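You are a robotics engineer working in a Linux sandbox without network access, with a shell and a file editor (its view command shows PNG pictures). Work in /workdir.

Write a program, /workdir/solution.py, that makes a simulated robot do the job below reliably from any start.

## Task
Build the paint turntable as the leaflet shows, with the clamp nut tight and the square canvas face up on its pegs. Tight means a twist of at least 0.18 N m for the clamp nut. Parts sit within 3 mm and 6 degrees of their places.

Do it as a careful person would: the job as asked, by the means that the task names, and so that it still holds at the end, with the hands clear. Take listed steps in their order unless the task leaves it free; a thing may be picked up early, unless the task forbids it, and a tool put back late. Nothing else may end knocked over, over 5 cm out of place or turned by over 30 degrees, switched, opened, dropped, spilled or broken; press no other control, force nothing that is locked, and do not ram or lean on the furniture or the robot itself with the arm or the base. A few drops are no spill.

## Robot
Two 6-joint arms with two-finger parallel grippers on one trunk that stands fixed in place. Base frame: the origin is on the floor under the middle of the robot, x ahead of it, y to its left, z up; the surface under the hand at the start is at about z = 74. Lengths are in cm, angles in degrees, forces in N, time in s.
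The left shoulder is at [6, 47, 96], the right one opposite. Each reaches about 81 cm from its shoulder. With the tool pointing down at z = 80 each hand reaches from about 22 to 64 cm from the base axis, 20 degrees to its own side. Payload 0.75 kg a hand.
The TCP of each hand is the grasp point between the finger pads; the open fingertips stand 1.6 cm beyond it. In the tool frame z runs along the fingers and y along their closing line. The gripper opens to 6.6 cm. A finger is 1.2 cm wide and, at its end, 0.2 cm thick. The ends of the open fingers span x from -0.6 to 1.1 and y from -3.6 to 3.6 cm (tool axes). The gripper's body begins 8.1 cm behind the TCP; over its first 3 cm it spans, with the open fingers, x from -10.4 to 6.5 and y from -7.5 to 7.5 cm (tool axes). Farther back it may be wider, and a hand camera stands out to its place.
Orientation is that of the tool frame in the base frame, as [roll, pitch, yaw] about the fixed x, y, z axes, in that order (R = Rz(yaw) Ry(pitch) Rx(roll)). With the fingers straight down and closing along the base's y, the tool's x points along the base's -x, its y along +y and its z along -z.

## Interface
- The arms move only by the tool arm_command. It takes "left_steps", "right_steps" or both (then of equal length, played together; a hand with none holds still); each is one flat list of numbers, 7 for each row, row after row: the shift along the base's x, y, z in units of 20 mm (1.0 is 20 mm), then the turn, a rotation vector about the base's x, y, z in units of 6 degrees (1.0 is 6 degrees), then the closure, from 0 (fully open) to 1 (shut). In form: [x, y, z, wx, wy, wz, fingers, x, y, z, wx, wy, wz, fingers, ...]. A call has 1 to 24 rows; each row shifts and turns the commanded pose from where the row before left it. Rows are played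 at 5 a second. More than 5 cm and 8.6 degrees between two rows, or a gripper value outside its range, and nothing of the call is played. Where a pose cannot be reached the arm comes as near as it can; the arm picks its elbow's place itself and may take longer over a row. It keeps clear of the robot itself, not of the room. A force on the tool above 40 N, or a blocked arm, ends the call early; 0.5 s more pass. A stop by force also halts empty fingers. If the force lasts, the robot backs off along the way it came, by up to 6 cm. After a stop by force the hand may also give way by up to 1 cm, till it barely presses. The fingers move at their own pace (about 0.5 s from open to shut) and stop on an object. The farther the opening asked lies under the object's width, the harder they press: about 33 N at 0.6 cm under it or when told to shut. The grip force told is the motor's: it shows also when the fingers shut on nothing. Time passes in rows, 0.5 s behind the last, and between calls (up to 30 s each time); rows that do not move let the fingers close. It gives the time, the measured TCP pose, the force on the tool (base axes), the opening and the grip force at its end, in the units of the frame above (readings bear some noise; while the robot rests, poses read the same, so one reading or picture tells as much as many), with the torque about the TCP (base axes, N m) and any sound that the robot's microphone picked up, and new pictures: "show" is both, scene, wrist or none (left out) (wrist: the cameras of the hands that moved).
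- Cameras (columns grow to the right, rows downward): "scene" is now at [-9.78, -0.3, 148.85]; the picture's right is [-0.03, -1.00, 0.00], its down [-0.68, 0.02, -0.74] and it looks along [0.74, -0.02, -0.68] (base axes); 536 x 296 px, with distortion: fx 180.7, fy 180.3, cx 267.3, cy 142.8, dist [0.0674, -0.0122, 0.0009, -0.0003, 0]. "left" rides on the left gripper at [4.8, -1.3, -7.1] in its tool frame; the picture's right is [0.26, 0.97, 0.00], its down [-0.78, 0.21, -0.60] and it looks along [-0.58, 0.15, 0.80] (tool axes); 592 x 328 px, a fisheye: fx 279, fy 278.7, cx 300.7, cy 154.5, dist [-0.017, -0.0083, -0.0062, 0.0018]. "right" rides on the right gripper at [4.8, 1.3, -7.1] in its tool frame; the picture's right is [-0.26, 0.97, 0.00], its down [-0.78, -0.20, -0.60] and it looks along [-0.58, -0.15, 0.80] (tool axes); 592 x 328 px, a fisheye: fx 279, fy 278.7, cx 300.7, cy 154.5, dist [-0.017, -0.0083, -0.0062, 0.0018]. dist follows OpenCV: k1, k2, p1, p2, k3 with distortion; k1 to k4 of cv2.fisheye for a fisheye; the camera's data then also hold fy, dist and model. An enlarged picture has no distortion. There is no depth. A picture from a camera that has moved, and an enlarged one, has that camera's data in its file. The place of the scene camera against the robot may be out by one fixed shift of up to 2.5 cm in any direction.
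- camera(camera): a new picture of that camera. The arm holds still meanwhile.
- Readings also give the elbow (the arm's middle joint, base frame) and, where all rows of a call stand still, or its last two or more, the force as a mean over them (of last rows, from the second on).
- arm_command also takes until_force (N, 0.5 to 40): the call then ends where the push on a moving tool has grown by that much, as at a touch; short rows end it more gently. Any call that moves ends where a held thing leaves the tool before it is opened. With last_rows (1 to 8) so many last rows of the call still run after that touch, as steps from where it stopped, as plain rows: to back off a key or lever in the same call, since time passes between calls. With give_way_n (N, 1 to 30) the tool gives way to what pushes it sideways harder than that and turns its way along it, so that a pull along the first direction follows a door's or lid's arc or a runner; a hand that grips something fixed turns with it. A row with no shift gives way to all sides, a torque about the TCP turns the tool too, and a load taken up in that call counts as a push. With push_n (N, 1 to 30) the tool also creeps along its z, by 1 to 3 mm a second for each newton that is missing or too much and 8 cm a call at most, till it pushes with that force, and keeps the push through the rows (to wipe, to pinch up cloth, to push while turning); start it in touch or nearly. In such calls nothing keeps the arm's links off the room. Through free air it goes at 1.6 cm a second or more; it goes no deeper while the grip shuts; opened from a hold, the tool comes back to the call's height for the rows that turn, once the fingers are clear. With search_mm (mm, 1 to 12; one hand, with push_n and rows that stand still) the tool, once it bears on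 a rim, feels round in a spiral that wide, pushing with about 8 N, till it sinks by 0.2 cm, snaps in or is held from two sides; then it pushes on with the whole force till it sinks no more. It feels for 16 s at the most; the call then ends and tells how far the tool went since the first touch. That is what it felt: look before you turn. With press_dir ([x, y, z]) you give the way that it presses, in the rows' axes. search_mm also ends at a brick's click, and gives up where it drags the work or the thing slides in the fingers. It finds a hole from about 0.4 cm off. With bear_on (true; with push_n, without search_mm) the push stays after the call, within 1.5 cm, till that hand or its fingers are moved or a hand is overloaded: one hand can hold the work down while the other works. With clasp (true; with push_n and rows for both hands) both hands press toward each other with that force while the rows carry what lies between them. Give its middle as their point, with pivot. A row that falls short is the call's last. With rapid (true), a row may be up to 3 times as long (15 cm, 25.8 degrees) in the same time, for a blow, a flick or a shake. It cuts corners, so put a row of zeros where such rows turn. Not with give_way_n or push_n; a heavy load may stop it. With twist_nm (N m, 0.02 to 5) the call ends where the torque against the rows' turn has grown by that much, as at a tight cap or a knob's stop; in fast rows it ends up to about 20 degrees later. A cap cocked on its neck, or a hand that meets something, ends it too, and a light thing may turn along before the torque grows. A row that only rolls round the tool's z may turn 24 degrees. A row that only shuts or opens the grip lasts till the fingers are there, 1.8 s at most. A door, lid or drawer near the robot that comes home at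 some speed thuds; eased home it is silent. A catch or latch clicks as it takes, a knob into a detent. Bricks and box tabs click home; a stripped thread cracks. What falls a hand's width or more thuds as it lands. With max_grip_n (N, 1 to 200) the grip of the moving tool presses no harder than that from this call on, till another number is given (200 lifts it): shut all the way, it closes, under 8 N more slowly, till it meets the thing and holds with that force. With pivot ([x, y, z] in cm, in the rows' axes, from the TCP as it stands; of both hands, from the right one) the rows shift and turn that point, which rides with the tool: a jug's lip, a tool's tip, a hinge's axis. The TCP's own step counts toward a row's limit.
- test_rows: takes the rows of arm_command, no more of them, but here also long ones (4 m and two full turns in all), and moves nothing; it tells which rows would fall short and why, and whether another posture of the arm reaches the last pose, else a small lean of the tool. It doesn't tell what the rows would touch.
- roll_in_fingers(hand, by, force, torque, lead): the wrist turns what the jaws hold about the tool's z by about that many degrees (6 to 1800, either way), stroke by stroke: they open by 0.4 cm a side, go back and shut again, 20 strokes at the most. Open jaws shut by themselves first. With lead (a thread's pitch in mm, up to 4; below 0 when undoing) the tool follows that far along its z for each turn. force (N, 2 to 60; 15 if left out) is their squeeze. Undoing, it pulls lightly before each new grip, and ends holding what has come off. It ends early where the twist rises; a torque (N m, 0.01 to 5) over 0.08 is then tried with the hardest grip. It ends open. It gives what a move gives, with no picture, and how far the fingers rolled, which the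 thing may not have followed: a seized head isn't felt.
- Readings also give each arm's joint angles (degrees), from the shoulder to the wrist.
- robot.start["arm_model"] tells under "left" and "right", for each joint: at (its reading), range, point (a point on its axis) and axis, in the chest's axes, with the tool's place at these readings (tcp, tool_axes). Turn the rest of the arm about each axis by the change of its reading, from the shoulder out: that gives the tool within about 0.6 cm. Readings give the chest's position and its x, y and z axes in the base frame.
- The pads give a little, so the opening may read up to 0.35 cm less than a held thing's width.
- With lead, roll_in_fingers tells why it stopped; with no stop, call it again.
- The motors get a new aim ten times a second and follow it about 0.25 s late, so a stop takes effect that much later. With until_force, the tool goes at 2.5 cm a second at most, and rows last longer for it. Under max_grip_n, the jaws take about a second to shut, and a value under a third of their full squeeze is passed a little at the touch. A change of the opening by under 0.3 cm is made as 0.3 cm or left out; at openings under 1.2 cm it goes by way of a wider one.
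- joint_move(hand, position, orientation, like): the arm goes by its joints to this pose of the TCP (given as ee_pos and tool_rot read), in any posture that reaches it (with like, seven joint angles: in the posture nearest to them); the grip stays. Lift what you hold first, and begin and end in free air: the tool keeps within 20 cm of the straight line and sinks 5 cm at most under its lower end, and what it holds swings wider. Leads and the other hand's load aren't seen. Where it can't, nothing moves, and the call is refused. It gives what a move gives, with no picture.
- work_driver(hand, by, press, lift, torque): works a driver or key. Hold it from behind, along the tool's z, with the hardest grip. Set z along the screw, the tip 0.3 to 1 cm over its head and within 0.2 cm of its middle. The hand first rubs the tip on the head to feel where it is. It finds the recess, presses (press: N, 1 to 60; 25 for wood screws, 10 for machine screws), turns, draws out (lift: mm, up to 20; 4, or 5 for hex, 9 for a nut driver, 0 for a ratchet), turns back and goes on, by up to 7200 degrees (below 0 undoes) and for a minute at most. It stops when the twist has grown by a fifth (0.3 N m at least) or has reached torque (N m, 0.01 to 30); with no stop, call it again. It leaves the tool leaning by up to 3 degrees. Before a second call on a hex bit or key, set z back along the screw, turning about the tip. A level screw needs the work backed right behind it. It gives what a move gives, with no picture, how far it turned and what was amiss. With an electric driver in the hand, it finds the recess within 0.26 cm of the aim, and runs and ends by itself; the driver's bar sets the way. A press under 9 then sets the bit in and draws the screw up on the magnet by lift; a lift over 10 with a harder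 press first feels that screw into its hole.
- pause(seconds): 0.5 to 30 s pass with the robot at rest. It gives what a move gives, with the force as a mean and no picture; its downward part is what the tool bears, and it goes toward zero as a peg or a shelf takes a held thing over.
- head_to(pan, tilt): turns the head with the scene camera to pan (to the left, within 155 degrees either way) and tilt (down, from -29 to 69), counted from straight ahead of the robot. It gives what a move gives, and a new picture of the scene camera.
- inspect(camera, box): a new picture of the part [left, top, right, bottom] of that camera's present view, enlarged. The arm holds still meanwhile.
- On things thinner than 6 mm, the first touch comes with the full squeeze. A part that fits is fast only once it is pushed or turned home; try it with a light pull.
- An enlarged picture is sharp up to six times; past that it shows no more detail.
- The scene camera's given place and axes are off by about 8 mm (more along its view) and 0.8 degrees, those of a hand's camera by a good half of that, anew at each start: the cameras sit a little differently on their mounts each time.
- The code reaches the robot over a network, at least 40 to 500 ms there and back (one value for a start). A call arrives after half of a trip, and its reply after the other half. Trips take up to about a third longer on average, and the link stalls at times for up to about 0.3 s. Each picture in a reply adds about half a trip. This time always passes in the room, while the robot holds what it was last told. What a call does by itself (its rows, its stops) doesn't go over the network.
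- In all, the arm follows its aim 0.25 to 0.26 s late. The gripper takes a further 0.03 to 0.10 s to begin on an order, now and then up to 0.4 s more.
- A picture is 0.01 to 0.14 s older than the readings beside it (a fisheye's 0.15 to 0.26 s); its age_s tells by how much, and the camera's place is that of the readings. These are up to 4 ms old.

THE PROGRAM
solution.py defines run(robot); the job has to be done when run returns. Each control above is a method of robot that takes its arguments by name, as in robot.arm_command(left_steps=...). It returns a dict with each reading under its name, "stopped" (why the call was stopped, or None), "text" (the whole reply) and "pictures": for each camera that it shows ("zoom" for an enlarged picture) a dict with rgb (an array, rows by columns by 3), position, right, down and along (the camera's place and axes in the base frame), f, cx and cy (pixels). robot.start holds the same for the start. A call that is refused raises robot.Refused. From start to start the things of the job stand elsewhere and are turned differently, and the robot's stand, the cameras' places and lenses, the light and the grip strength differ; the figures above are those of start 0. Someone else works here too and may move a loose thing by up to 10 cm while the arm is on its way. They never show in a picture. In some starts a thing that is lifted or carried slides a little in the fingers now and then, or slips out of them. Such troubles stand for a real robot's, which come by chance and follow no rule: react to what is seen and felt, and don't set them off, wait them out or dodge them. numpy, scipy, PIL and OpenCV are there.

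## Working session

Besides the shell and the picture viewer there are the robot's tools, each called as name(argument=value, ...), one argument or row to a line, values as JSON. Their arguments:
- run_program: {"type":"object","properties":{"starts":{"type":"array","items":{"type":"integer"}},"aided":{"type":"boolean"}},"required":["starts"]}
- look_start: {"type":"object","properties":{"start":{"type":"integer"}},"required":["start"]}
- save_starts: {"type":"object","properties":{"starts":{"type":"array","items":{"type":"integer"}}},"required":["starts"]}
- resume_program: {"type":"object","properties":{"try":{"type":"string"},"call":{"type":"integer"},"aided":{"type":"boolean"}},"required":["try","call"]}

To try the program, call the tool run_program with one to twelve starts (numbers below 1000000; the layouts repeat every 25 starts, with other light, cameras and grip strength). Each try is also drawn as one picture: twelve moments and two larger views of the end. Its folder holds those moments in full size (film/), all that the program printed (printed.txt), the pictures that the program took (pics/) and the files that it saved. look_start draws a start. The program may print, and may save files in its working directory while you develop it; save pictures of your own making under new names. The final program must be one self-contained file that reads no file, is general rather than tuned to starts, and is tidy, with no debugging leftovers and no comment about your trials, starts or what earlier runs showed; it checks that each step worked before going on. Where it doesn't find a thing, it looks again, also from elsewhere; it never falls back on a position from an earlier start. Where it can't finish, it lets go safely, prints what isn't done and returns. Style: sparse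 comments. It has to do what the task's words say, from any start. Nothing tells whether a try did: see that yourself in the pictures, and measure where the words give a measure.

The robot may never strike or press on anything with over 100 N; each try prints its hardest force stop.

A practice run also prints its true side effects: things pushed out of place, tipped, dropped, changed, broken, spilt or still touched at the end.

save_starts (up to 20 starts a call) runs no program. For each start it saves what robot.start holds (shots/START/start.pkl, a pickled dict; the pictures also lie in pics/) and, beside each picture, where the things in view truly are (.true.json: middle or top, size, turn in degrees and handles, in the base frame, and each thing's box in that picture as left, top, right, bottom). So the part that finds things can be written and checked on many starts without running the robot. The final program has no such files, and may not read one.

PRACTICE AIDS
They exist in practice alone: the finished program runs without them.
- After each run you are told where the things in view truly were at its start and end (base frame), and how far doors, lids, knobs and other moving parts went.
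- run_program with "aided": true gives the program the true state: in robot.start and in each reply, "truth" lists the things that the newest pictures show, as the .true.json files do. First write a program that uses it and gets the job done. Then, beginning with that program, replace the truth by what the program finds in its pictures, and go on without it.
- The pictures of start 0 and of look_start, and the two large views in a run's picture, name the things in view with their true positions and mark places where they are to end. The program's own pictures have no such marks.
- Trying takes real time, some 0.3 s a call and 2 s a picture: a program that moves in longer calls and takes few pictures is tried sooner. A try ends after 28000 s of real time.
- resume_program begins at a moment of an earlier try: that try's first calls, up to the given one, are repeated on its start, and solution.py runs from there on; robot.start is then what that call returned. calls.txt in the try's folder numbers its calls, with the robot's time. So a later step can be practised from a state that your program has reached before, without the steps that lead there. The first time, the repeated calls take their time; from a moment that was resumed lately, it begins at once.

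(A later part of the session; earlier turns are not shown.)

```bash
cd /workdir && cat src/d_wfind.py src/e_arm.py src/f_hand.py
```

```text
# ---------------------------------------------------------------- finding loose parts

class Ground:
    """The table, the board on it and the base's plate."""

    def __init__(self, board):
        self.board = self.base = board

    def height(self, points):
        on_board = (np.abs(apply(inv(self.board), points)[..., :2]) < BOARD_MODEL.bounds.hi[:2]).all(-1)
        on_plate = (np.abs(apply(inv(self.base), points)[..., :2]) < PLATE_MODEL.bounds.hi[:2]).all(-1)
        return np.where(on_plate, BOARD + PLATE, np.where(on_board, BOARD, TABLE))

    def dropped(self, kind, T):
        points = apply(T, kind.cloud)
        return shifted(T, EZ * (self.height(points) - points[:, 2]).max())

    def slopes(self, place):
        """The tilts that a step in the ground may give a thing lying near it."""
        ways = circle(0 * EZ, 1.0, 0.2)[:, :3]
        downhill = -(self.height(place + 2.4 * ways) - BOARD) @ ways
        if np.linalg.norm(downhill) < 0.1:
            return [np.eye(3)]
        return [turn(np.cross(EZ, unit(downhill)) * a * DEG) for a in (0, 18, 36)]

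    def landed(self, T, ray):
        """A level part moved along a line of sight to the nearest ground that can carry its middle."""
        ways = [ray / ray[2] * (z - T[2, 3]) for z in (TABLE, BOARD, BOARD + PLATE)]
        ways = [way for way in ways if abs(way[2]) < 1.5
                and np.isclose(self.height(T[:3, 3] + way + lattice(0.5, 0.5, 0.5, 0)), T[2, 3] + way[2]).any()]
        way = min(ways or [0 * ray], key=np.linalg.norm)
        return shifted(T, way * (1 - 0.08 / max(abs(way[2]), 0.08)))


def bluest_square(view):
    """Roughly where the base stands: its plate is bluer than the wood round it."""
    x, y = np.meshgrid(np.arange(15, 95, 0.5), np.arange(-50, 45, 0.5), indexing="ij")
    top = view.sample(view.rgb, view.pixels(np.stack([x, y, np.full_like(x, BOARD + PLATE)], -1))).astype(np.float32) + 8
    blue = np.log(top[..., 2] / top[..., 0]).clip(-0.3, 0.2)
    best = (2 * cv2.blur(blue, (58, 58)) - 1.5 * cv2.blur(blue, (72, 72))).argmax()
    return pose([x.flat[best], y.flat[best], BOARD])


class Plan:
    """A picture laid flat on the level of the loose parts."""

    def __init__(self, view, centre, halves, ground, screen, step=0.12):
        self.view, self.ground, self.screen, self.step, self.level = view, ground, screen, step, BOARD + 1.3
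        self.origin = np.r_[np.asarray(centre)[:2] - halves, self.level]
        x, y = np.meshgrid(*[np.arange(0, 2 * h, step) for h in halves], indexing="ij")
        points = self.origin + np.stack([x, y, 0 * x], -1)
        uv = view.pixels(points)
        self.known = view.usable(uv) & ((points - view.T[:3, 3]) @ view.T[:3, 2] > 1)
        self.known[self.known] = ~screen.hides(points[self.known], view.T[:3, 3])
        logs = np.log(cv2.GaussianBlur(view.rgb.astype(np.float32), (0, 0), 0.7) + 6)
        wood = (np.abs(logs[..., 0] - logs[..., 2] - 0.42) < 0.25) & (view.blind == 0)
        bright = np.median(logs[..., 1][wood]) if wood.mean() > 0.03 else np.median(logs[..., 1]) + 0.5
        r, g, b = np.moveaxis(view.sample(logs, uv), -1, 0)
        self.colour = r - g, b - g, g - bright

    def cells(self, points):
        eye = self.view.T[:3, 3]
        return ((eye + (points - eye) * (self.level - eye[2]) / (points[:, 2:] - eye[2])) - self.origin)[:, :2] / self.step

    def at(self, cell, z):
        eye = self.view.T[:3, 3]
        return eye + (self.origin + np.r_[cell, 0] * self.step - eye) * (z - eye[2]) / (self.level - eye[2])

    def match(self, share, kind, T, scope):
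        """Shifts a part's silhouette to where its colour fills it and is missing round it."""
        outlines = [self.cells(apply(T, piece.corners)) for piece in kind.solid.pieces]
        lo = np.floor(np.vstack(outlines).min(0)).astype(int) - 5
        size = np.ceil(np.vstack(outlines).max(0)).astype(int) + 5 - lo
        inside = np.zeros(size, np.uint8)
        for outline in outlines:
            cv2.fillConvexPoly(inside, cv2.convexHull(np.rint((outline - lo)[:, ::-1] * 8).astype(np.int32)), 1, shift=3)
        rim = cv2.dilate(inside, cv2.getStructuringElement(cv2.MORPH_ELLIPSE, (9, 9))) - inside
        n = int(scope / self.step)
        patch = cv2.warpAffine(share, np.float32([[1, 0, n - lo[1]], [0, 1, n - lo[0]]]), tuple(int(k) for k in size[::-1] + 2 * n),
                               flags=cv2.INTER_NEAREST, borderValue=0.3)
        score = cv2.matchTemplate(patch, (inside / inside.sum() - rim / rim.sum()).astype(np.float32), cv2.TM_CCORR)
        middle = apply(T, kind.middle)
        cell = self.cells(middle[None])[0] + np.unravel_index(score.argmax(), score.shape) - n
        return score.max(), shifted(T, self.at(cell, middle[2]) - middle)

    def stand(self, kind, cell, R):
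        """The pose of a part that rests on the ground and has its middle in line with a cell."""
        T = pose(self.at(cell, self.level) - R @ kind.middle, R)
        for _ in range(2):
            T = pose(self.at(cell, apply(self.ground.dropped(kind, T), kind.middle)[2]) - R @ kind.middle, R)
        return T

    def share(self, kind):
        return np.where(self.known, COLOURS[kind.colour](*self.colour), 0.3).astype(np.float32)

    def track(self, thing, scope):
        """Finds a part near its known pose by its outline, whatever lies behind it."""
        kind, slack = thing.kind, int(self.view.f[0] / 150) + 1
        starts = search(self.view, kind.solid, [thing.T], lattice(0.1, scope, scope, 0), slack, 2, self.screen)
        fit = max((self.fit(kind, T) for T in starts + [thing.T]), key=lambda f: f.score)
        cells = self.cells(apply(fit.T, kind.middle + 0.75 * (kind.cloud - kind.middle)))
        return Thing(kind, fit.T, fit.score * self.view.sample(self.share(kind), cells[None, :, ::-1]).mean() * min(2 * fit.seen, 1))

    def find(self, kind, most=8):
        share = self.share(kind)
        width = (3.5 if kind.long else 0.55 * kind.radius) / self.step
        blob = cv2.GaussianBlur(share * self.known, (0, 0), width) - 0.7 * cv2.GaussianBlur(share * self.known, (0, 0), 2.5 * width)
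        peaks = np.argwhere((blob == cv2.dilate(blob, np.ones((15, 15)))) & (blob > (0.03 if kind.long else 0.12)))
        found = []
        for cell in sorted(peaks, key=lambda cell: -blob[tuple(cell)])[:most]:
            slopes = [np.eye(3)] if kind.long else self.ground.slopes(self.at(cell, self.level))
            tried = [self.match(share, kind, self.stand(kind, cell, S @ R), 4 if kind.long else 1.2)
                     for R in kind.rests for S in slopes]
            best = sorted(tried, key=lambda item: -item[0])[:2 if kind.long else 6]
            if kind.long and len(self.ground.slopes(best[0][1][:3, 3])) > 1:
                best += [(best[0][0], best[0][1] @ pose(R=turn(EX * roll * DEG))) for roll in (-25, 25)]
            fits = [self.refine(share, kind, T) for score, T in best + tried[:1] if score > max(0.22, best[0][0] - 0.25)]
            found += sorted(fits, key=lambda thing: -thing.score)[:1]
        return [thing for thing in found if thing.score > 0.18]

    def fit(self, kind, T):
        scale = self.view.f[0] / np.linalg.norm(T[:3, 3] - self.view.T[:3, 3])
        reach = int(np.clip(0.35 * scale, 3, 12))
        fit = Fit([self.view], kind.solid, T, [0.5, 0.5, 0.2, 0.1, 0.1, 0.2], (reach, 3), screen=self.screen)
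        if fit.T[2, 2] > 0.995:
            fit.T = self.ground.landed(fit.T, fit.T[:3, 3] - self.view.T[:3, 3])
        return fit

    def refine(self, share, kind, T):
        fit = self.fit(kind, self.stand(kind, self.cells(apply(T, kind.middle)[None])[0], T[:3, :3]))
        odd = min(angle_between(fit.T[:3, 2], R[:, 2]) for R in kind.rests) > 12 * DEG
        likely = 1.0 if fit.T[2, 2] > 0.98 else 0.8 if odd and not kind.long else 0.9
        return Thing(kind, fit.T, likely * fit.score * self.match(share, kind, fit.T, 0)[0])


def sort_out(found, wanted):
    """The best of the findings that neither overlap nor exceed the kit's count."""
    kept = []
    for thing in sorted(found, key=lambda thing: -thing.score):
        free = all(a.kind.solid.distance(apply(inv(a.T), b.middle[None]))[0] > 0.8
                   for other in kept for a, b in ((thing, other), (other, thing)))
        if free and sum(other.kind is thing.kind for other in kept) < wanted(thing.kind):
            kept.append(thing)
    return kept


# ---------------------------------------------------------------- the arms

UPPER, FOREARM, HAND = np.array([5.955, 0, 30.0]), 30.0, 19.98
JOINT_LOW, JOINT_HIGH = np.array([[-170, -100, 15, -168, -100, -168], [170, 68, 170, 168, 120, 168]]) * DEG
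STIFFNESS = np.array([67, 410, 350, 120, 57, 16]) * 100.0
OPENING = 6.6
FINE = (1, 1, 0.3, 3, 3, 3)


def about_y(a):
    return np.array([[np.cos(a), 0, np.sin(a)], [0, 1, 0], [-np.sin(a), 0, np.cos(a)]])


def about_z(a):
    return np.array([[np.cos(a), -np.sin(a), 0], [np.sin(a), np.cos(a), 0], [0, 0, 1]])


def forward(shoulder, q):
    upper = about_z(q[0]) @ about_y(q[1])
    fore = upper @ about_y(q[2])
    tool = fore @ about_z(q[3]) @ about_y(q[4]) @ about_z(q[5])
    return pose(shoulder + upper @ UPPER + fore[:, 2] * FOREARM + tool[:, 2] * HAND, tool)


def inverse(shoulder, T):
    wrist = T[:3, 3] - T[:3, 2] * HAND - shoulder
    upper, kink = np.linalg.norm(UPPER), np.arctan2(UPPER[0], UPPER[2])
    bend = np.arccos(np.clip((wrist @ wrist - upper ** 2 - FOREARM ** 2) / (2 * upper * FOREARM), -1, 1))
    lift = (np.arctan2(np.hypot(*wrist[:2]), wrist[2]) - kink
            - np.arctan2(FOREARM * np.sin(bend), upper + FOREARM * np.cos(bend)))
    M = (about_z(heading(wrist)) @ about_y(lift + bend + kink)).T @ T[:3, :3]
    roll, pitch, twist = np.arctan2(M[1, 2], M[0, 2]), np.arccos(np.clip(M[2, 2], -1, 1)), np.arctan2(M[2, 1], -M[2, 0])
    return np.array([heading(wrist), lift, bend + kink, roll, pitch, twist])


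def jacobian(shoulder, q, point=(0, 0, 0)):
    """How a point of the tool shifts and how the tool turns with each joint."""
    T, waist = forward(shoulder, q), about_z(q[0])
    fore = waist @ about_y(q[1] + q[2]) @ about_z(q[3])
    axes = np.array([EZ, waist[:, 1], waist[:, 1], fore[:, 2], fore[:, 1], T[:3, 2]])
    centres = [shoulder, shoulder, elbow(shoulder, q)] + [apply(T, -HAND * EZ)] * 3
    return np.vstack([np.cross(axes, apply(T, point) - centres).T, axes.T])


def elbow(shoulder, q):
    return shoulder + about_z(q[0]) @ about_y(q[1]) @ UPPER


def between(A, B, step=3.0, turn_step=6 * DEG):
    """Poses along the straight way from A to B, without A."""
    way = offset(B, A)
    n = int(max(np.linalg.norm(way[:3]) / step, np.linalg.norm(way[3:]) / turn_step)) + 1
    return [nudged(A, way * k / n) for k in range(1, n + 1)]


class Friction:
    """Learns by how many degrees the command has to lead each joint.

    The state holds the command's lasting offset (6) and passing twist (3), and for each joint a passing bias,
    its sag per N m of weight, and its friction band either way, at rest and per N m.
    """

    PASSING = np.array([0.22, 0.22, 0.22, 0.06, 0.15, 0.15, 0.15, 0.15, 0.15])
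    SCATTER = np.array([0.07, 0.11, 0.18, 0.22, 0.2, 0.22])

    def __init__(self, shoulder):
        self.shoulder = shoulder
        sag, band, loaded = [0, 0.15, 0.08, 0.26, 0.54, 0], [0.06, 0.39, 0.24, 0.08, 0.12, 0.08], [0, 0.055, 0.025, 0, 0.1, 0]
        self.state = np.r_[np.zeros(15), sag, band, loaded]
        self.cov = np.diag(np.r_[np.full(6, 0.4), self.PASSING, 0.15 * self.state[15:]] ** 2)

    def terms(self, q, way):
        weight = 0.125 * jacobian(self.shoulder, q, -14 * EZ)[2]
        weight[1] -= 0.09 * (about_y(q[1]) @ UPPER)[0]
        J = jacobian(self.shoulder, q)
        back = np.linalg.solve(J.T @ J + 1e-3 * np.eye(6), J.T)
        twist = back[:, 3:] @ forward(self.shoulder, q)[:3, :3]
        way = np.diag(np.broadcast_to(way, 6))
        return np.hstack([back[:, :3] / DEG, twist, twist, np.eye(6), np.diag(weight), way, way * np.abs(weight)])

    def lead(self, q, way):
        return self.terms(q, way) @ self.state * DEG

    def fade(self, travel):
        kept = np.ones(len(self.state))
        kept[6:15] = np.exp(-np.repeat([0.23, 0.04], [3, 6]) - 0.1 * travel / DEG)
        self.state, self.cov = self.state * kept, self.cov * np.outer(kept, kept)
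        self.cov[6:15, 6:15] += np.diag((1 - kept[6:15] ** 2) * self.PASSING ** 2)

    def lose_track(self):
        self.cov[:6, :6] += 0.6 ** 2 * np.eye(6)

    def learn(self, q, way, short):
        """`short` tells how far each joint fell short of its goal q. What falls far short counts for little."""
        short = short / DEG
        went = np.where(way != 0, way, -np.sign(short) * (np.abs(short) > self.SCATTER))
        rows, used = self.terms(q, went), went != 0
        surprise = (short + (self.terms(q, way) - rows) @ self.state)[used]
        spread = rows[used] @ self.cov @ rows[used].T + np.diag(self.SCATTER[used] ** 2)
        spread += np.diag(np.maximum(surprise ** 2 / 6 - np.diag(spread), 0))
        gain = self.cov @ rows[used].T @ np.linalg.inv(spread)
        self.state, self.cov = self.state + gain @ surprise, self.cov - gain @ rows[used] @ self.cov


class Arm:
    """One arm, moved in true poses: `zero` holds what its joint readings lack of the truth."""

    def __init__(self, robot, name):
        self.robot, self.name, self.side = robot, name, 1 if name == "left" else -1
        self.shoulder = np.array([6.0, 47 * self.side, robot.start["chest position"][2]])
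        self.zero, self.friction = np.zeros(6), Friction(self.shoulder)
        self.closure, self.squeeze = 0.0, 200
        self.take(robot.start)
        self.aim = self.led(self.read, 0)

    def take(self, reply):
        """Blends the rounded readings into one set of joint angles."""
        told = {key[len(self.name) + 1:]: value for key, value in reply.items() if key.startswith(self.name + "_")}
        self.told = pose(told["ee_pos"], Rotation.from_euler("xyz", told["tool_rot"], degrees=True).as_matrix())
        q = np.delete(told["joint angles"], 2) * DEG * np.where([1, 0, 0, 1, 0, 1], -self.side, 1)
        weight = np.repeat([1 / 0.012, 1 / (0.05 * DEG)], 3)
        J = jacobian(self.shoulder, q) * weight[:, None]
        miss = offset(self.told, forward(self.shoulder, q)) * weight
        self.read = q + np.linalg.solve(J.T @ J + np.eye(6) / (0.03 * DEG) ** 2, J.T @ miss)
        self.gap, self.grip_force, self.reply = told["finger_gap"], told["gripper_force"], reply

    @property
    def T(self):
        return forward(self.shoulder, self.read + self.zero)

    def joints(self, T):
        return inverse(self.shoulder, T) - self.zero

    def strain(self, q):
        """0 for an easy posture, over 1 for one that is out of reach."""
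        room = np.minimum(q - JOINT_LOW, JOINT_HIGH - q).min() / DEG
        return max(max(55 - q[2] / DEG, 0) ** 2 / 24 ** 2, (20 - room) / 15, (35 - q[4] / DEG) / 21)

    def led(self, q, way):
        """The commanded pose that brings the joints to q when they come the given way."""
        return forward(self.shoulder, q + self.friction.lead(q, way))

    def play(self, aims, **options):
        """Sends the commanded pose through `aims`."""
        poses = [self.aim]
        for aim in aims:
            poses += between(poses[-1], aim, 4.8, 8.4 * DEG)
        rows = [np.r_[offset(b, a) / ([2] * 3 + [6 * DEG] * 3), self.closure] for a, b in zip(poses, poses[1:])]
        for k in range(0, len(rows), 24):
            steps = [float(v) for v in np.concatenate(rows[k:k + 24])]
            self.take(self.robot.arm_command(**{self.name + "_steps": steps}, max_grip_n=self.squeeze, **options))
            if self.reply["stopped"]:
                self.aim = self.led(self.read, 0)
                self.friction.lose_track()
                raise Trouble(f"the {self.name} arm was stopped: {self.reply['stopped']}")
        self.aim = poses[-1]

    def follow(self, path, free=True):
        """Moves through joint angles, leading each joint by its friction, and eases off at the end."""
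        aims, way = [], np.zeros(6)
        self.friction.fade(np.abs(np.array(path) - self.read).max())
        for q, last in zip(path, [self.read] + path):
            way = np.where(np.abs(q - last) > 0.02 * DEG, np.sign(q - last), way)
            aims.append(self.led(q, way))
        self.play(aims + aims[-1:] * 2 + [self.led(path[-1], 0)])
        if free:
            self.friction.learn(path[-1], way, path[-1] - self.read)

    def go(self, *stops, step=3.0, free=True):
        poses = [self.T]
        for T in stops:
            poses += between(poses[-1], T, step)
        path = [self.joints(T) for T in poses[1:]]
        if (np.array(path) < JOINT_LOW + 3 * DEG).any() or (np.array(path) > JOINT_HIGH).any():
            raise Trouble(f"the {self.name} arm cannot reach that far")
        self.follow(path, free)

    def error(self, T, point, weight):
        return offset(T @ pose(point), self.T @ pose(point)) * weight

    def inch(self, T, point=(0, 0, 0), weight=FINE, free=True):
        """A small move with those joints that gain more than their stick-slip spoils."""
        J = jacobian(self.shoulder, self.read + self.zero, point) * np.array(weight)[:, None]
        error, options = self.error(T, point, weight), []
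        for used in itertools.product((0, 1), repeat=6):
            K = J * used
            step = np.linalg.solve(K.T @ K + 1e-2 * np.eye(6), K.T @ error)
            options.append((((K @ step - error) ** 2).sum() + (K ** 2).sum() * (0.07 * DEG) ** 2, step))
        self.follow([self.read + min(options, key=lambda item: item[0])[1]], free)

    def lean_on(self, T, force, point):
        """Moves a point of the tool toward its place in T while it exerts a force, and stays under load."""
        J = jacobian(self.shoulder, self.read + self.zero, point)
        step = np.linalg.solve(J, self.error(T, point, 1)) + J[:3].T @ force / STIFFNESS
        self.play([self.led(self.read + step, np.clip(step / (0.15 * DEG), -1, 1))] * 3)

    def settle(self, T, within=0.06, point=(0, 0, 0), weight=FINE, tries=7, free=True):
        for _ in range(tries):
            miss = np.linalg.norm(self.error(T, point, weight))
            if miss < within:
                return True
            self.go(T, free=free) if miss > 0.5 else self.inch(T, point, weight, free)
        return False

    def fingers(self, gap, squeeze=200):
        self.closure, self.squeeze = float(np.clip(1 - gap / OPENING, 0, 1)), squeeze
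        self.play([self.aim] * 3)

    def rest(self, seconds=0.5):
        self.take(self.robot.pause(seconds=seconds))


def filled(a, b, step):
    """Points all over the faces of a box."""
    axes = [np.linspace(lo, hi, int(np.ceil((hi - lo) / step)) + 1) for lo, hi in zip(a, b)]
    points = np.array(list(itertools.product(*axes)))
    return points[(np.isclose(points, a) | np.isclose(points, b)).any(1)]


HAND_BOXES = [((-3.2, -7.5, -11.1), (2.4, 7.5, -8.1)), ((-10.5, -2.3, -13.5), (-6, 2.3, -8.1)),
              ((3.2, -2.8, -9.5), (6.5, 2.8, -6.3)), ((-6, -2.5, -16), (3, 2.5, -11.1))]
HAND_POINTS = np.vstack([filled(a, b, 1.9) for a, b in HAND_BOXES])
PALM_MODEL = Solid([Block(a, b) for a, b in HAND_BOXES] + [Round(-24, -16, 4)])
FOREARM_MODEL = Solid([Round(0, FOREARM, 3.5)])
HAND_MODEL = Solid(PALM_MODEL.pieces + [Block((-3, -6, -8), (2.2, 6, -1))])


class Hand(Arm):
    """An arm with its camera and its load."""

    def __init__(self, robot, name):
        super().__init__(robot, name)
        self.mount, self.held = np.eye(4), None
        self.lens = View(robot.start["pictures"][name])
        self.lens.T = inv(self.told) @ self.lens.T

    def snap(self, box=None):
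        """A picture with the camera's pose in the tool's frame."""
        if box is None:
            view = View(self.robot.camera(camera=self.name)["pictures"][self.name])
        else:
            view = View(self.robot.inspect(camera=self.name, box=[int(v) for v in box])["pictures"]["zoom"])
        view.T = self.mount @ inv(self.told) @ view.T
        return view

    def look(self, around=None):
        """A picture, enlarged round given points if any. The fingers are blanked out, except in its copy `whole`."""
        box = None
        if around is not None:
            uv = self.lens.pixels(apply(inv(self.T @ self.mount), around))
            half = np.clip(np.ptp(uv, axis=0).max() / 2 + 15, 60, self.lens.height / 2)
            middle = np.clip((uv.min(0) + uv.max(0)) / 2, half, np.array([self.lens.width, self.lens.height]) - half)
            box = np.r_[middle - half, middle + half]
        view = self.snap(box)
        mask = np.zeros_like(view.blind)
        for corners in finger_corners(self.gap, -1) + finger_corners(self.gap, 1):
            points = apply(inv(view.T), np.vstack([np.linspace(a, b, 12) for a, b in itertools.combinations(corners, 2)]))
            uv = view.project(points[points[:, 2] > 0.3]).clip(-4000, 4000)
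            cv2.fillConvexPoly(mask, cv2.convexHull(np.rint(uv).astype(np.int32)), 1)
        view.T = self.T @ view.T
        view.whole = copy.copy(view)
        view.maps, view.blind = {}, view.blind | cv2.dilate(mask, np.ones((int(view.f[0] / 130) * 2 + 1,) * 2, np.uint8))
        return view

    def find_mount(self):
        """Finds where the camera truly sits by the fingers in its pictures."""
        views, left = [], (self.lens.width - self.lens.height) // 2
        for gap in (2.6, 4.6, OPENING):
            self.fingers(gap)
            self.rest()
            views.append(self.snap([left, 0, left + self.lens.height, self.lens.height]))
            views[-1].body = Fingers(self.gap)
        starts = search(views[1], views[1].body, [np.eye(4)], lattice(0.12, 1, 0.8, 1), 3, 6)
        fit = max((Fit(views, None, T, [0.4] * 3 + [0.008] * 3, (8, 4), prior=np.eye(4)) for T in starts), key=lambda f: f.score)
        self.mount = inv(fit.T) @ self.mount
        return fit.score

    def shape(self, gap, tips=0.0):
        """Points on the gripper, each with the room it needs."""
        parts = [(HAND_POINTS, 0.6), (np.outer([-17, -20, -22], EZ), 4.0)]
        for blade, root in (finger_corners(gap, -1), finger_corners(gap, 1)):
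            points = np.vstack([np.linspace(blade[a], blade[b], 12) for a, b in ((0, 4), (1, 5), (2, 7), (3, 6))])
            parts += [(points, tips + 0.08 * (1.7 - points[:, 2])), (root, 0.4)]
        return np.vstack([np.c_[points, np.broadcast_to(room, len(points))] for points, room in parts])

    def sweep(self, joints, shape):
        """The points of a shape and of the forearm in each posture."""
        sets = []
        for q in joints:
            T = forward(self.shoulder, q + self.zero)
            forearm = np.linspace(apply(T, -HAND * EZ), elbow(self.shoulder, q + self.zero), 8)
            sets.append(np.vstack([np.c_[apply(T, shape[:, :3]), shape[:, 3]], np.c_[forearm, np.full(8, 4.0)]]))
        return np.array(sets)

    def load(self):
        """The held part, or nothing, as bodies in the room."""
        return [(self.held.kind.solid, self.T @ self.held.T)] if self.held else []

    def bodies(self, T, gap):
        return [(Solid([Hull(corners) for side in (-1, 1) for corners in finger_corners(gap, side)]), T), (PALM_MODEL, T)]

    def forearm(self):
        wrist = apply(self.T, -HAND * EZ)
        return FOREARM_MODEL, pose(wrist, swing(EZ, unit(elbow(self.shoulder, self.read + self.zero) - wrist)))

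    def finger_bodies(self):
        return self.bodies(self.T, self.gap)[:1]

    def crooked(self):
        """Whether the fingers hold a loose part by its edges instead of its sides."""
        kind, closing = self.held.kind, self.held.T[1, :3]
        return kind in LOOSE and (self.gap > kind.width + 0.02 or np.hypot(closing[0] * kind.long, closing[2]) > 0.12)

    def gripping(self, width):
        return max(width - 0.5, 0.08) < self.gap < width + 0.9
```

```bash
cd /workdir && cat src/g_bench.py
```

```text
# ---------------------------------------------------------------- the workplace

def clearance(points, bodies):
    """For each set of points (x, y, z, room needed), how much more room than needed the bodies leave it."""
    flat_points = points.reshape(-1, 4)
    least = np.full(len(flat_points), 4.0)
    columns = np.ascontiguousarray(flat_points.T)
    for solid, T in bodies:
        corners = apply(T, solid.bounds.corners)
        near = np.ones(len(least), bool)
        for k in range(3):
            near &= (columns[k] + columns[3] > corners[:, k].min() - 3) & (columns[k] - columns[3] < corners[:, k].max() + 3)
        if near.any():
            least[near] = np.minimum(least[near], solid.distance(apply(inv(T), flat_points[near, :3])) - flat_points[near, 3])
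    return least.reshape(points.shape[:-1]).min(-1)


class Bench:
    """Knows where everything stands, and moves the hands clear of it."""

    def __init__(self, robot):
        self.robot = robot
        self.hands = self.left, self.right = Hand(robot, "left"), Hand(robot, "right")
        self.ground, self.anchor, self.leaflet, self.head, self.wide = None, None, None, np.eye(4), None
        self.things, self.ghosts, self.on_base, self.on_rotor, self.blunders = [], [], [], [], []
        self.rotor = pose(EZ * HUB_SEAT)

    @property
    def base(self):
        return self.ground.base

    def furniture(self):
        room = [(PLATFORM_MODEL, pose()), (TABLE_MODEL, pose())]
        if self.ground:
            board = self.ground.board
            room += [(BOARD_MODEL, board), (SIDE_WALL_MODEL, board), (LEAFLET_MODEL, self.leaflet)]
            room += [(HOLDER_MODEL, board @ pose([-12.5, 23.5 + 5.5 * k, 0])) for k in range(4)]
        return room

    def fixed_parts(self):
        return BASE.members + [(thing.kind.solid, thing.T) for thing in self.on_base]

    def turning_parts(self):
        return [(thing.kind.solid, thing.T) for thing in self.on_rotor] + [(SQUARE_MODEL, pose())] * (len(self.on_rotor) == 1)

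    def rotor_bodies(self, by=0.0):
        return [(solid, self.base @ self.rotor @ spin(by) @ T) for solid, T in self.turning_parts()]

    def fixed_bodies(self):
        return [(solid, self.base @ T) for solid, T in self.fixed_parts()]

    def standing(self):
        return self.furniture() + self.fixed_bodies()

    def lying(self, without=None):
        return [(thing.kind.solid, thing.T) for thing in self.things if thing is not without]

    def bodies(self, without=None):
        """All that a hand may run into."""
        return self.standing() + self.lying(without) + self.rotor_bodies() if self.ground else self.furniture()

    def other(self, hand):
        return self.right if hand is self.left else self.left

    def room(self, hand, joints, shape, *groups):
        """For each group of bodies, the spare room round a hand and its forearm in each posture."""
        points = hand.sweep(joints, shape)
        return [clearance(points, bodies) for bodies in groups]

    def raised(self, hand, T, z):
        """Joint angles for T lifted to height z and drawn in as far as the reach demands."""
        T = shifted(T, EZ * max(z - T[2, 3], 0))
        wrist = apply(T, -HAND * EZ) - hand.shoulder
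        spare = np.sqrt(max(58.8 ** 2 - wrist[2] ** 2, 100)) - np.hypot(*wrist[:2])
        return hand.joints(shifted(T, flat(heading(wrist)) * min(spare, 0)))

    def line(self, hand, a, b):
        way = offset(forward(hand.shoulder, b), forward(hand.shoulder, a))
        n = int(max(np.linalg.norm(way[:3]) / 3.2, np.linalg.norm(way[3:]) / (7 * DEG), np.abs(b - a).max() / (7 * DEG))) + 1
        return list(np.linspace(a, b, n + 1)[1:])

    def travel(self, hand, T, without=None):
        """Moves a hand to T by the lowest way that is clear."""
        goal, shape, other = hand.joints(T), hand.shape(hand.gap), self.other(hand)
        if hand.strain(goal) > 1:
            raise Trouble(f"the {hand.name} hand cannot get there")
        if hand.held:
            cloud = apply(hand.held.T, hand.held.kind.cloud)
            shape = np.vstack([shape, np.c_[cloud, np.zeros(len(cloud))]])
        bodies = self.bodies(without) + [(HAND_MODEL, other.T)] + other.load()
        start, best = hand.T, None
        for rise in (None, 0, 3, 6, 10, 15, 21):
            stops = [] if rise is None else [self.raised(hand, S, max(start[2, 3], T[2, 3]) + rise) for S in (start, T)]
            stops = [hand.read] + stops + [goal]
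            path = [q for a, b in zip(stops, stops[1:]) if np.abs(b - a).max() > 1e-6 for q in self.line(hand, a, b) + [b]]
            checked = [hand.read] + [q for a, b in zip([hand.read] + path, path) for q in ((a + b) / 2, b)]
            spare, = self.room(hand, checked, shape, bodies)
            places = np.array([forward(hand.shoulder, q)[:3, 3] for q in checked])
            needed = np.min([spare[k] + 0.2 * np.linalg.norm(places - places[k], axis=1) for k in (0, -1)], axis=0)
            lack = (np.minimum(needed, 1.6) - spare).max()
            if (np.array(checked) < JOINT_LOW).any() or (np.array(checked) > JOINT_HIGH).any():
                continue
            if best is None or lack < best[0] - 0.1:
                best = lack, path, spare.min() - min(spare[0], spare[-1], 0.3)
            if lack < 0.25:
                break
        if best is None or best[2] < -0.25:
            raise Trouble(f"no clear way for the {hand.name} hand")
        if best[1]:
            hand.follow(best[1][:-1])

    def park(self, *hands):
        for hand in hands or self.hands:
            T = pose([27, hand.side * 46, 112], tool_axes(-hand.side * 8 * DEG, 0))
            if np.linalg.norm(offset(hand.T, T)[:3]) > 5:
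                self.travel(hand, T)

    def overview(self, points=None):
        """A picture from the head, enlarged round given points if any."""
        if points is None:
            view = View(self.robot.camera(camera="scene")["pictures"]["scene"])
        else:
            uv = self.wide.pixels(apply(inv(self.head), points))
            box = np.r_[uv.min(0).clip(0), np.minimum(uv.max(0), [self.wide.width, self.wide.height])]
            view = View(self.robot.inspect(camera="scene", box=[int(v) for v in box])["pictures"]["zoom"])
        view.T = self.head @ view.T
        return view

    def find_station(self):
        """Finds base, board, rack and leaflet from the head."""
        for hand in self.hands:
            hand.follow(self.line(hand, hand.read, self.raised(hand, hand.T, 108)))
        self.park()
        for pan, tilt in ((0, 46), (-12, 52), (12, 40)):
            self.wide = View(self.robot.head_to(pan=pan, tilt=tilt)["pictures"]["scene"])
            guess = bluest_square(self.wide)
            view = self.overview(apply(guess, Block((-20, -47, 0), (20, 47, 6)).corners))
            starts = search(view, STATION, [guess @ spin(a * DEG) for a in range(-8, 9, 2)], lattice(0.4, 3, 3, 2.1), 2, 4)
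            fit = max((Fit([view], STATION, T, [2, 2, 2, 0.03, 0.03, 0.03], (6, 3, 3)) for T in starts), key=lambda f: f.score)
            if fit.score > 0.55:
                break
        else:
            raise Trouble("the base was not found")
        self.ground = Ground(level(fit.T, BOARD))
        self.head = self.base @ inv(fit.T)
        view = self.overview()
        starts = search(view, LEAFLET_MODEL, [self.base @ pose([26, 0, TABLE - BOARD]) @ spin(a * DEG) for a in range(-24, 25, 3)],
                        lattice(1, 8, 22, 0), 1, 3)
        self.leaflet = max((Fit([view], LEAFLET_MODEL, T, [2, 2, 0.01, 0.001, 0.001, 0.1], (4, 3)) for T in starts),
                           key=lambda f: f.score).T
        self.things = [Thing(WALL, self.base @ T) for T in RACKED_WALLS] + [Thing(CANVAS, self.base @ RACKED_CANVAS)]

    def find_mount(self, hand):
        """Shows the fingers to their camera before a bright background."""
        for place, yaw in (((-4, 30), 0), ((0, 22), 35), ((-8, 36), -20)):
            T = pose([*apply(self.base, [place[0], place[1] * hand.side, 0])[:2], 100], tool_axes(-hand.side * yaw * DEG, 0))
            self.travel(hand, forward(hand.shoulder, self.raised(hand, T, 100) + hand.zero))
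            hand.mount = np.eye(4)
            if hand.find_mount() > 0.55:
                return
        raise Trouble(f"the {hand.name} hand's camera does not find the fingers")

    def sight_station(self, hand):
        """The station's pose in the tool's frame, looked for within all that the arm may be off."""
        view = hand.look()
        eye = pose(view.T[:3, 3])
        poses = [eye @ pose(R=turn(w)) @ inv(eye) @ self.base for w in lattice(3.5 * DEG, *[7.1 * DEG] * 3)[::2]]
        for halves in ((2, 2, 1), (6, 6, 3)):
            starts = search(view, COARSE_STATION, poses, lattice(1.0, *halves), 6, 5)
            fit = max((Fit([view], COARSE_STATION, T, [2, 2, 2, 0.1, 0.1, 0.1], (14, 6)) for T in starts), key=lambda f: f.score)
            fit = Fit([view], STATION, fit.T, [2, 2, 2, 0.1, 0.1, 0.1], (5, 3))
            if fit.score > 0.55 and fit.count > 500:
                return inv(hand.T) @ fit.T
        return None

    def calibrate(self):
        """Finds what each joint's reading lacks, and the station's true place, from several views of it."""
        sightings = []
        for hand in self.hands:
            self.find_mount(hand)
            for back, aside, height, swivel, lean in ((20, 0, 100, 0, 5), (12, 10, 98, -45, 0), (12, -8, 98, 40, 20),
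                                                      (32, 6, 100, -10, 25), (22, -16, 101, 35, 0)):
                way = heading(self.base[:3, 3] - hand.shoulder)
                place = self.base[:3, 3] - flat(way) * back - flat(way + np.pi / 2) * aside * hand.side
                T = pose([*place[:2], height], tool_axes(way - hand.side * swivel * DEG, lean * DEG))
                self.travel(hand, forward(hand.shoulder, self.raised(hand, T, height) + hand.zero))
                seen = self.sight_station(hand)
                if seen is not None:
                    sightings.append((hand, hand.read, seen))
                    self.adjust(sightings)
            if sum(sighting[0] is hand for sighting in sightings) < 3:
                raise Trouble(f"the {hand.name} hand's camera does not find the base")
            self.park(hand)

    def adjust(self, sightings):
        def misses(x):
            board = pose([x[0], x[1], BOARD], turn(EZ * x[2]))
            zeros = dict(zip(self.hands, x[3:].reshape(2, 6)))
            errors = [offset(forward(hand.shoulder, q + zeros[hand]) @ seen, board) / np.repeat([0.15, 0.25 * DEG], 3)
                      for hand, q, seen in sightings]
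            return np.r_[np.concatenate(errors), x[3:] / (np.tile([1.5, 1.5, 1.5, 3, 3, 5], 2) * DEG), (x[:3] - start[:3]) / [3, 3, 0.03]]

        start = np.r_[self.base[:2, 3], heading(self.base[:3, 0]), self.left.zero, self.right.zero]
        x = least_squares(misses, start, loss="soft_l1", f_scale=2, x_scale="jac").x
        self.left.zero, self.right.zero = x[3:].reshape(2, 6)
        move = pose([x[0], x[1], BOARD], turn(EZ * x[2])) @ inv(self.base)
        self.ground, self.leaflet, self.head = Ground(move @ self.base), move @ self.leaflet, move @ self.head
        for thing in self.things:
            thing.T = move @ thing.T
```

```bash
cd /workdir && cat src/h_handle.py
```

```text
# ---------------------------------------------------------------- taking and setting down

SOFT_GRIP, LIGHT_GRIP = 9, 2


def retreat(tool, kind=None):
    """The way by which a hand comes and goes, so that its camera keeps the part in view."""
    return -tool[:3, 2] if kind is CANVAS else unit(EZ - 2 * tool[:3, 2])


class Handler(Bench):
    """Finds loose parts, takes them and sets them down."""

    def blinds(self):
        """What may hide a loose part from a camera."""
        return Group([(PLATFORM_MODEL, pose()), (LEAFLET_MODEL, self.leaflet)]
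                     + self.fixed_bodies()[1:] + self.rotor_bodies()
                     + [(thing.kind.solid, thing.T) for thing in self.things if thing.kind not in LOOSE])

    def wanted(self, kind):
        return kind.count - sum(thing.kind is kind for thing in self.on_base + self.on_rotor)

    def loose_in(self, view, centre, halves, kinds):
        plan = Plan(view, centre, halves, self.ground, self.blinds())
        return [thing for kind in kinds if self.wanted(kind) for thing in plan.find(kind, 3 + kind.count)
                if not any(kind is ghost.kind and np.linalg.norm(thing.middle - ghost.middle) < 2 for ghost in self.ghosts)]

    def survey(self, rows=(12, 42)):
        """Finds the loose parts from the head."""
        self.park()
        found = []
        for x, y in itertools.product((-10, 12), rows):
            centre, halves = apply(self.ground.board, [x, y, 0]), np.array([14, 19])
            found += self.loose_in(self.overview(centre + Block(np.r_[-halves, -1], np.r_[halves, 3]).corners), centre, halves, LOOSE)
        self.things = [thing for thing in self.things if thing.kind not in LOOSE] + sort_out(found, self.wanted)

    def hover(self, hand, point, distance=7.0):
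        """Brings a hand to where its camera looks down at a point."""
        for lean in range(10, 70, 8):
            T = pose(point, tool_axes(heading(point - hand.shoulder), lean * DEG))
            T = shifted(T, retreat(T) * distance)
            if hand.strain(hand.joints(T)) < 0.6 and self.room(hand, [hand.joints(T)], hand.shape(OPENING), self.bodies())[0][0] > 1:
                break
        self.park(self.other(hand))
        hand.closure = 0.0
        self.travel(hand, T)

    def hunt(self, kind):
        """Looks all over the table for a missing part, first from the head and then from the hands."""
        self.survey((-48, -18, 12, 42))
        for x, y in ((-14, 44), (-14, 24), (6, 44), (6, 24), (-10, 4), (8, 4), (-12, -16), (8, -16)):
            if any(thing.kind is kind for thing in self.things):
                return
            hand, centre = self.left if y > 0 else self.right, apply(self.ground.board, [x, y, 0])
            try:
                self.hover(hand, centre, 19)
            except Trouble:
                continue
            found = [thing for thing in self.loose_in(hand.look(), centre, np.array([14, 14]), [kind]) if thing.score > 0.3]
            self.things = sort_out(self.things + found, self.wanted)

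    def spot(self, view, thing, scope):
        """Looks for a part within `scope` of where it was, and notes where it is."""
        kind = thing.kind
        self.last_view = view
        if kind not in LOOSE:
            return self.spot_racked(view, thing, scope)
        halves = np.full(2, scope + kind.radius + 2.5)
        plan = Plan(view, thing.middle, halves, self.ground, self.blinds(), 0.08 if scope < 4 and not kind.long else 0.12)
        found = [other for other in plan.find(kind, 4) + [plan.track(thing, 0.8)]
                 if np.linalg.norm(other.middle - thing.middle) < scope and other.score > 0.25
                 and all(np.linalg.norm(other.middle - known.middle) > 1.5 for known in self.things if known is not thing)]
        if found:
            best = max(found, key=lambda other: other.score - 0.03 * np.linalg.norm(other.middle - thing.middle))
            thing.T, thing.score = kind.nearest(best.T, thing.T), best.score
        return bool(found)

    def spot_racked(self, view, thing, scope):
        screen = Group([(other.kind.solid, other.T) for other in self.things if other is not thing and other.kind not in LOOSE])
        shifts = lattice(0.2, scope, 0.5, 0.3) @ self.ground.board[:3, :3].T
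        starts = [thing.T] + search(view, thing.kind.solid, [thing.T], shifts, 2, 3, screen)
        foot = pose([*thing.middle[:2], BOARD], self.ground.board[:3, :3])
        sigma = play(foot, thing.T, [1, 0.25, 0.2, 0.04, 0.01, 0.015])
        fit = max((Fit([view], thing.kind.solid, T, sigma, (6, 3), thing.T, screen) for T in starts), key=lambda f: f.score)
        if fit.score > 0.35:
            thing.T, thing.score = fit.T, fit.score
        return fit.score > 0.35

    def ways(self, hand, kind, T, opening, grasps=None, without=None, by=0.0):
        """For each grasp the cost and the tool pose of the best way to apply it to a part at T, the turntable turned `by`."""
        tools = [T @ S @ G for G in grasps or kind.grasps for S in kind.turns]
        cost = np.array([1.5 * (1 + tool[2, 2]) if tool[2, 2] < 0.1 else np.inf for tool in tools])
        for i in np.flatnonzero(np.isfinite(cost)):
            q = hand.joints(tools[i])
            cost[i] += 3 * hand.strain(q) + 0.1 * abs(q[5]) if hand.strain(q) <= 1 else np.inf
            cost[i] += sum(2 for B in self.blunders if np.linalg.norm(offset(tools[i], B) / np.repeat([3, 25 * DEG], 3)) < 1)
        shape, standing = hand.shape(min(kind.width + opening, OPENING)), self.standing()
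        floors = [body for body in standing if body[0] in (TABLE_MODEL, BOARD_MODEL, PLATE_MODEL)]
        built = [body for body in standing if body[0] not in (TABLE_MODEL, BOARD_MODEL, PLATE_MODEL)]
        built += self.rotor_bodies(by)
        for up, back in ((0, 0), (0, 2.5), (4.5, 0), (0, 2.8 if kind is CANVAS else 6), (2.2, 0)):
            rows = cost.reshape(-1, len(kind.turns))
            rows[rows > rows.min(1, keepdims=True) + (2.5 if up or back else 1e3)] = np.inf
            some = np.flatnonzero(np.isfinite(cost))
            if not len(some):
                break
            postures = [hand.joints(shifted(tools[i], up * EZ + back * retreat(tools[i], kind))) for i in some]
            low, spare, free = self.room(hand, postures, shape, floors * (not up), built + [(kind.solid, T)] * (not up), self.lying(without))
            cost[some] += 6 * ramp(low, 0.04, -0.12) + 0.5 * ramp(spare, 0.7, 0) + 2.5 * ramp(free, 1.1, 0.1) ** 2
            cost[some[(np.minimum(spare, low) < -0.12) | (free < 0.1) | (np.array([hand.strain(q) for q in postures]) > 1)]] = np.inf
        rows = cost.reshape(-1, len(kind.turns))
        return rows.min(1), [tools[i * len(kind.turns) + k] for i, k in enumerate(rows.argmin(1))]

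    def pick(self, hand, thing, G):
        """Takes a part with grasp G. Returns False if the part turns out not to be where it was thought to be."""
        kind = thing.kind
        for distance, scope in ((7.0, 3.0), (2.5, 1.2)):
            options = [(*self.ways(hand, kind, thing.T, opening, [G], thing), opening) for opening in (1.2, 2.0)]
            cost, (tool,), opening = min(options, key=lambda option: option[0][0] - 0.3 * option[2])
            if np.isinf(cost[0]):
                return False
            hand.closure = 1 - min(kind.width + opening, OPENING) / OPENING
            self.travel(hand, shifted(tool, retreat(tool, kind) * distance))
            before, wide = thing.T, hand.look() if scope > 2 or kind.long else None
            near = wide if kind.long else hand.look(thing.middle + lattice(1, 1, 1, 0) * (scope + kind.radius + 1))
            if not (self.spot(near, thing, scope) or self.spot(wide or hand.look(), thing, 13)):
                self.ghosts.append(thing)
                raise Trouble(f"the {kind.name} is not where it was")
            if np.linalg.norm(thing.T[:3, 3] - before[:3, 3]) > scope or angle_between(thing.T[:3, 2], before[:3, 2]) > 0.2 + 0.07 * scope:
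                return False
            for other in self.things:
                if scope > 2 and other is not thing and other.kind in LOOSE and np.linalg.norm(other.middle - thing.middle) < 12:
                    self.spot(wide, other, 1.5)
        tool = thing.T @ inv(before) @ tool
        hand.go(shifted(tool, 0.1 * EZ), step=1.2)
        hand.settle(tool, 0.15, weight=(1, 1, 1.5, 1, 1, 1), tries=5)
        if hand.T[2, 3] < tool[2, 3] + 0.45:
            hand.fingers(0, SOFT_GRIP)
        if hand.closure < 1 or not hand.gripping(kind.width):
            self.blunders.append(tool)
            hand.fingers(kind.width + opening)
            hand.go(shifted(hand.T, retreat(tool, kind) * 6), step=1.5)
            raise Trouble(f"the fingers missed the {kind.name}")
        hand.fingers(0)
        self.things.remove(thing)
        hand.held = Thing(kind, inv(G))
        self.lift(hand, 4.5)
        self.check_load(hand, [self.load_view(hand)], askew=30 * DEG * hand.crooked())
        return True

    def lift(self, hand, by):
        hand.follow([self.raised(hand, hand.T, hand.T[2, 3] + z) for z in np.arange(1.5, by + 0.1, 1.5)])

    def let_go(self, hand, opening=0.9):
        kind, hand.held = hand.held.kind, None
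        hand.fingers(kind.width + opening)
        hand.go(shifted(hand.T, retreat(hand.T, kind) * (2.8 if kind is CANVAS else 4.5)), step=1.5, free=False)

    def put_down(self, hand, goal, tool):
        """Sets the held part down on the ground."""
        kind = hand.held.kind
        self.travel(hand, shifted(self.aimed(hand, goal, tool), 3 * EZ))
        self.check_load(hand, [self.load_view(hand)], askew=7 * DEG * hand.crooked())
        tool = self.aimed(hand, goal)
        hand.go(shifted(tool, 0.25 * EZ), step=1.2)
        hand.settle(shifted(tool, 0.03 * EZ), 0.1, weight=(0.3, 0.3, 1, 1.5, 1.5, 0.5), tries=4, free=False)
        self.things.append(Thing(kind, self.ground.dropped(kind, hand.T @ hand.held.T)))
        self.let_go(hand, 0.9 + hand.crooked())

    def load_view(self, hand):
        return hand.look(None if hand.held.kind.long else apply(hand.T @ hand.held.T, hand.held.kind.solid.bounds.corners * 1.3))

    def check_load(self, hand, views, screen=(), aside=0.04, askew=0.0):
        """Measures how the held part sits in the fingers; it may be off their middle by `aside` and their faces by `askew`."""
        kind, T, views = hand.held.kind, hand.T @ hand.held.T, [view.whole for view in views]
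        if not hand.gripping(kind.width):
            hand.held = None
            raise Trouble(f"the {kind.name} slipped out of the fingers")
        screen = Group(hand.finger_bodies() + list(screen))
        body = Squashed(kind.solid, min((hand.gap + 0.18) / kind.width, 1)) if kind is WASHER else kind.solid
        pad = hand.T @ pose([0.2, 0, 1.1])
        starts = [pad @ pose(R=turn(way)) @ inv(pad) @ T for way in lattice(8 * DEG, askew, 17 * DEG, askew)]
        shifts = lattice(0.2 if askew else 0.1, 0.7, aside, 0.7) @ pad[:3, :3].T
        starts = [T] + search(views[0], body, starts, shifts, int(views[0].f[0] / 150) + 1, 3, screen)
        sigma = play(pad, T, [0.4, aside, 0.4, 0.025 + askew, 0.2, 0.025 + askew])
        fit = max((Fit(views, body, S, sigma, (int(views[0].f[0] / 70) + 4, 4), T, screen) for S in starts), key=lambda f: f.score)
        hand.held = Thing(kind, inv(hand.T) @ fit.T, fit.score)
        self.last_view = views[-1]
        return fit.score

    def check_base(self, hand, views, scope=0.3):
        """Measures the base's pose as this hand finds it."""
        body = Group(self.fixed_parts())
        screen = Group(hand.load() + self.rotor_bodies())
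        starts = [self.base] + search(views[0], body, [self.anchor], lattice(0.15, *[scope] * 3), 3, 2, screen)
        sigma = [0.3, 0.3, 0.3, 0.012, 0.012, 0.012]
        fit = max((Fit(views[:1], body, T, sigma, (8, 4), self.anchor, screen) for T in starts), key=lambda f: f.score)
        if fit.score > 0.4:
            self.ground.base = Fit(views, body, fit.T, sigma, (8, 4), self.anchor, screen).T if len(views) > 1 else fit.T
        return fit.score

    def base_view(self, margin=0.0):
        view = self.overview(apply(self.anchor, Block((-15 - margin, -15 - margin, 0), (15 + margin, 15 + margin, 14)).corners))
        view.screen = Group([body for hand in self.hands for body in hand.bodies(hand.T, hand.gap) + [hand.forearm()]])
        return view

    def align_head(self):
        """Makes the head's close pictures agree with the hands on the base's place."""
        self.anchor = self.base
        fit = Fit([self.base_view()], Group(self.fixed_parts()), self.anchor, [0.5, 0.5, 0.5, 0.003, 0.003, 0.01], (6, 3, 3),
                  screen=Group(self.rotor_bodies()))
        if fit.score > 0.5:
            self.head = self.anchor @ inv(fit.T) @ self.head

    def witness(self):
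        """A close picture from the head, by which the base is found anew."""
        body = Group(self.fixed_parts())
        for scope, step, turns in ((0.6, 0.15, [0]), (12, 0.4, range(-30, 31, 3))):
            view = self.base_view(scope)
            screen = Group(self.left.load() + self.right.load() + self.rotor_bodies() + self.lying())
            starts = search(view, body, [self.anchor @ spin(a * DEG) for a in turns], lattice(step, scope, scope, 0), 2, 3, screen)
            fit = max((Fit([view], body, T, [0.5, 0.5, 0.01, 0.0005, 0.0005, 0.02], (5, 3), screen=screen) for T in starts),
                      key=lambda f: f.score)
            print('witness %.2f' % fit.score, fit.count, offset(fit.T, self.anchor))
            if fit.score > 0.5:
                self.ground.base = self.anchor = level(fit.T, BOARD)
                return view
        raise Trouble("the base is not to be seen")

    def witnesses(self):
        """Close pictures from the head and from the left hand, both placed by the base that they show."""
        place, right = apply(self.anchor, [-9, 33, 24]), self.right
        if np.linalg.norm(self.left.T[:3, 3] - place) > 3:
            self.left.closure = 0.0
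            self.travel(self.left, pose(place, tool_axes(heading(self.anchor[:3, 3] - place), 15 * DEG)))
        views = [self.witness()]
        view = self.left.look(apply(self.anchor, Block((-14, -14, 0), (14, 14, 13)).corners))
        view.whole, view.screen = view, Group(right.bodies(right.T, right.gap) + [right.forearm()])
        screen = Group(right.load() + self.rotor_bodies() + self.fixed_bodies()[len(BASE.members):] + self.lying())
        starts = search(view, BASE, [self.anchor], lattice(0.2, 0.8, 0.8, 0.8), 2, 3, screen)
        fit = max((Fit([view], BASE, T, [0.4] * 3 + [0.008] * 3, (6, 3, 3), self.anchor, screen) for T in starts), key=lambda f: f.score)
        print('left sees %.2f' % fit.score, fit.count, offset(fit.T, self.anchor))
        view.T = self.anchor @ inv(fit.T) @ view.T
        return views + [view] * bool(fit.score > 0.4)

    def check_rotor(self, hand, views, scope):
        """Measures the turntable's pose, which may have turned by `scope`."""
        body, T = Group(self.turning_parts()), self.base @ pose(EZ * HUB_SEAT) @ spin(heading(self.rotor[:3, 0]))
        screen = Group(hand.load() + [(HAND_MODEL, self.other(hand).T)])
        turned = [T @ spin(a) for a in lattice(3 * DEG, scope)[:, 0]]
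        starts = [T] + search(views[0], body, turned, lattice(0.1, 0.11, 0.11, 0.11), int(views[0].f[0] / 200) + 1, 3, screen)
        sigma = play(T, T, [0.06, 0.06, 0.04, 0.008, 0.008, 0.5])
        reaches = (int(views[-1].f[0] / 100) + 4, 4)
        fit = max((Fit(views, body, S, sigma, reaches, T, screen) for S in starts), key=lambda f: f.score)
        if fit.score > 0.3:
            self.rotor = inv(self.base) @ fit.T
        self.last_view = views[-1]
        return fit.score

    def aimed(self, hand, goal, tool=None):
        """The tool pose near `tool` that brings the held part to goal."""
        return hand.held.kind.nearest(goal, (hand.T if tool is None else tool) @ hand.held.T) @ inv(hand.held.T)


    def lower(self, hand, tool, entry, patience=3):
        """Eases the held part down to its seat, which it may first touch `entry` above it. Returns the height left."""
        point, lever = hand.held.T[:3, 3], hand.held.kind.lever
        tool = shifted(tool, -0.06 * flat(heading(tool[:3, 3] - hand.shoulder)))
        stuck, waited, lowest = 0, 0, np.inf
        while True:
            miss = hand.error(tool, point, 1)
            height = -miss[2]
            if height > entry + 0.05 and np.linalg.norm(miss * (1, 1, 0, 0, 0, lever[2] - 3)) > 0.1 and waited < 6:
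                waited += 1
                hand.inch(shifted(tool, EZ * max(height - 0.1, entry + 0.3)), point, (1, 1, 0.3) + lever)
                continue
            stuck, lowest = (0, height) if height < lowest - 0.08 else (stuck + 1, lowest)
            if height < 0.1 or stuck >= patience + 3 * (height > entry + 0.15):
                return height
            step = (0.22 if height > entry - 0.6 else 0.4) + 0.05 * stuck
            hand.inch(shifted(tool, EZ * max(height - step, -0.15)), point, (1, 1, 1) + lever, free=height > entry + 0.15)

    def press(self, hand, R, tip, goal, most):
        """Bears straight down with a point of the tool till it sinks no more. Returns its height over the point `goal`."""
        force, aside, stuck, lowest = 0.0, np.zeros(3), 0, np.inf
        while stuck < 2:
            height = apply(hand.T, tip)[2] - goal[2]
            if height < -0.5:
                break
            target = goal + EZ * max(height - 0.35, -0.4)
            hand.lean_on(pose(target + aside - R @ tip, R), -EZ * force, tip)
            short = target - apply(hand.T, tip)
            stuck, lowest = (stuck + (force >= most), lowest) if height > lowest - 0.1 else (0, height)
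            force, aside = np.clip(force - 11 * short[2], 0, most), np.clip(aside + 0.6 * short * [1, 1, 0], -0.6, 0.6)
        height = apply(hand.T, tip)[2] - goal[2]
        hand.lean_on(hand.T, -EZ * force / 3, tip)
        return height
```

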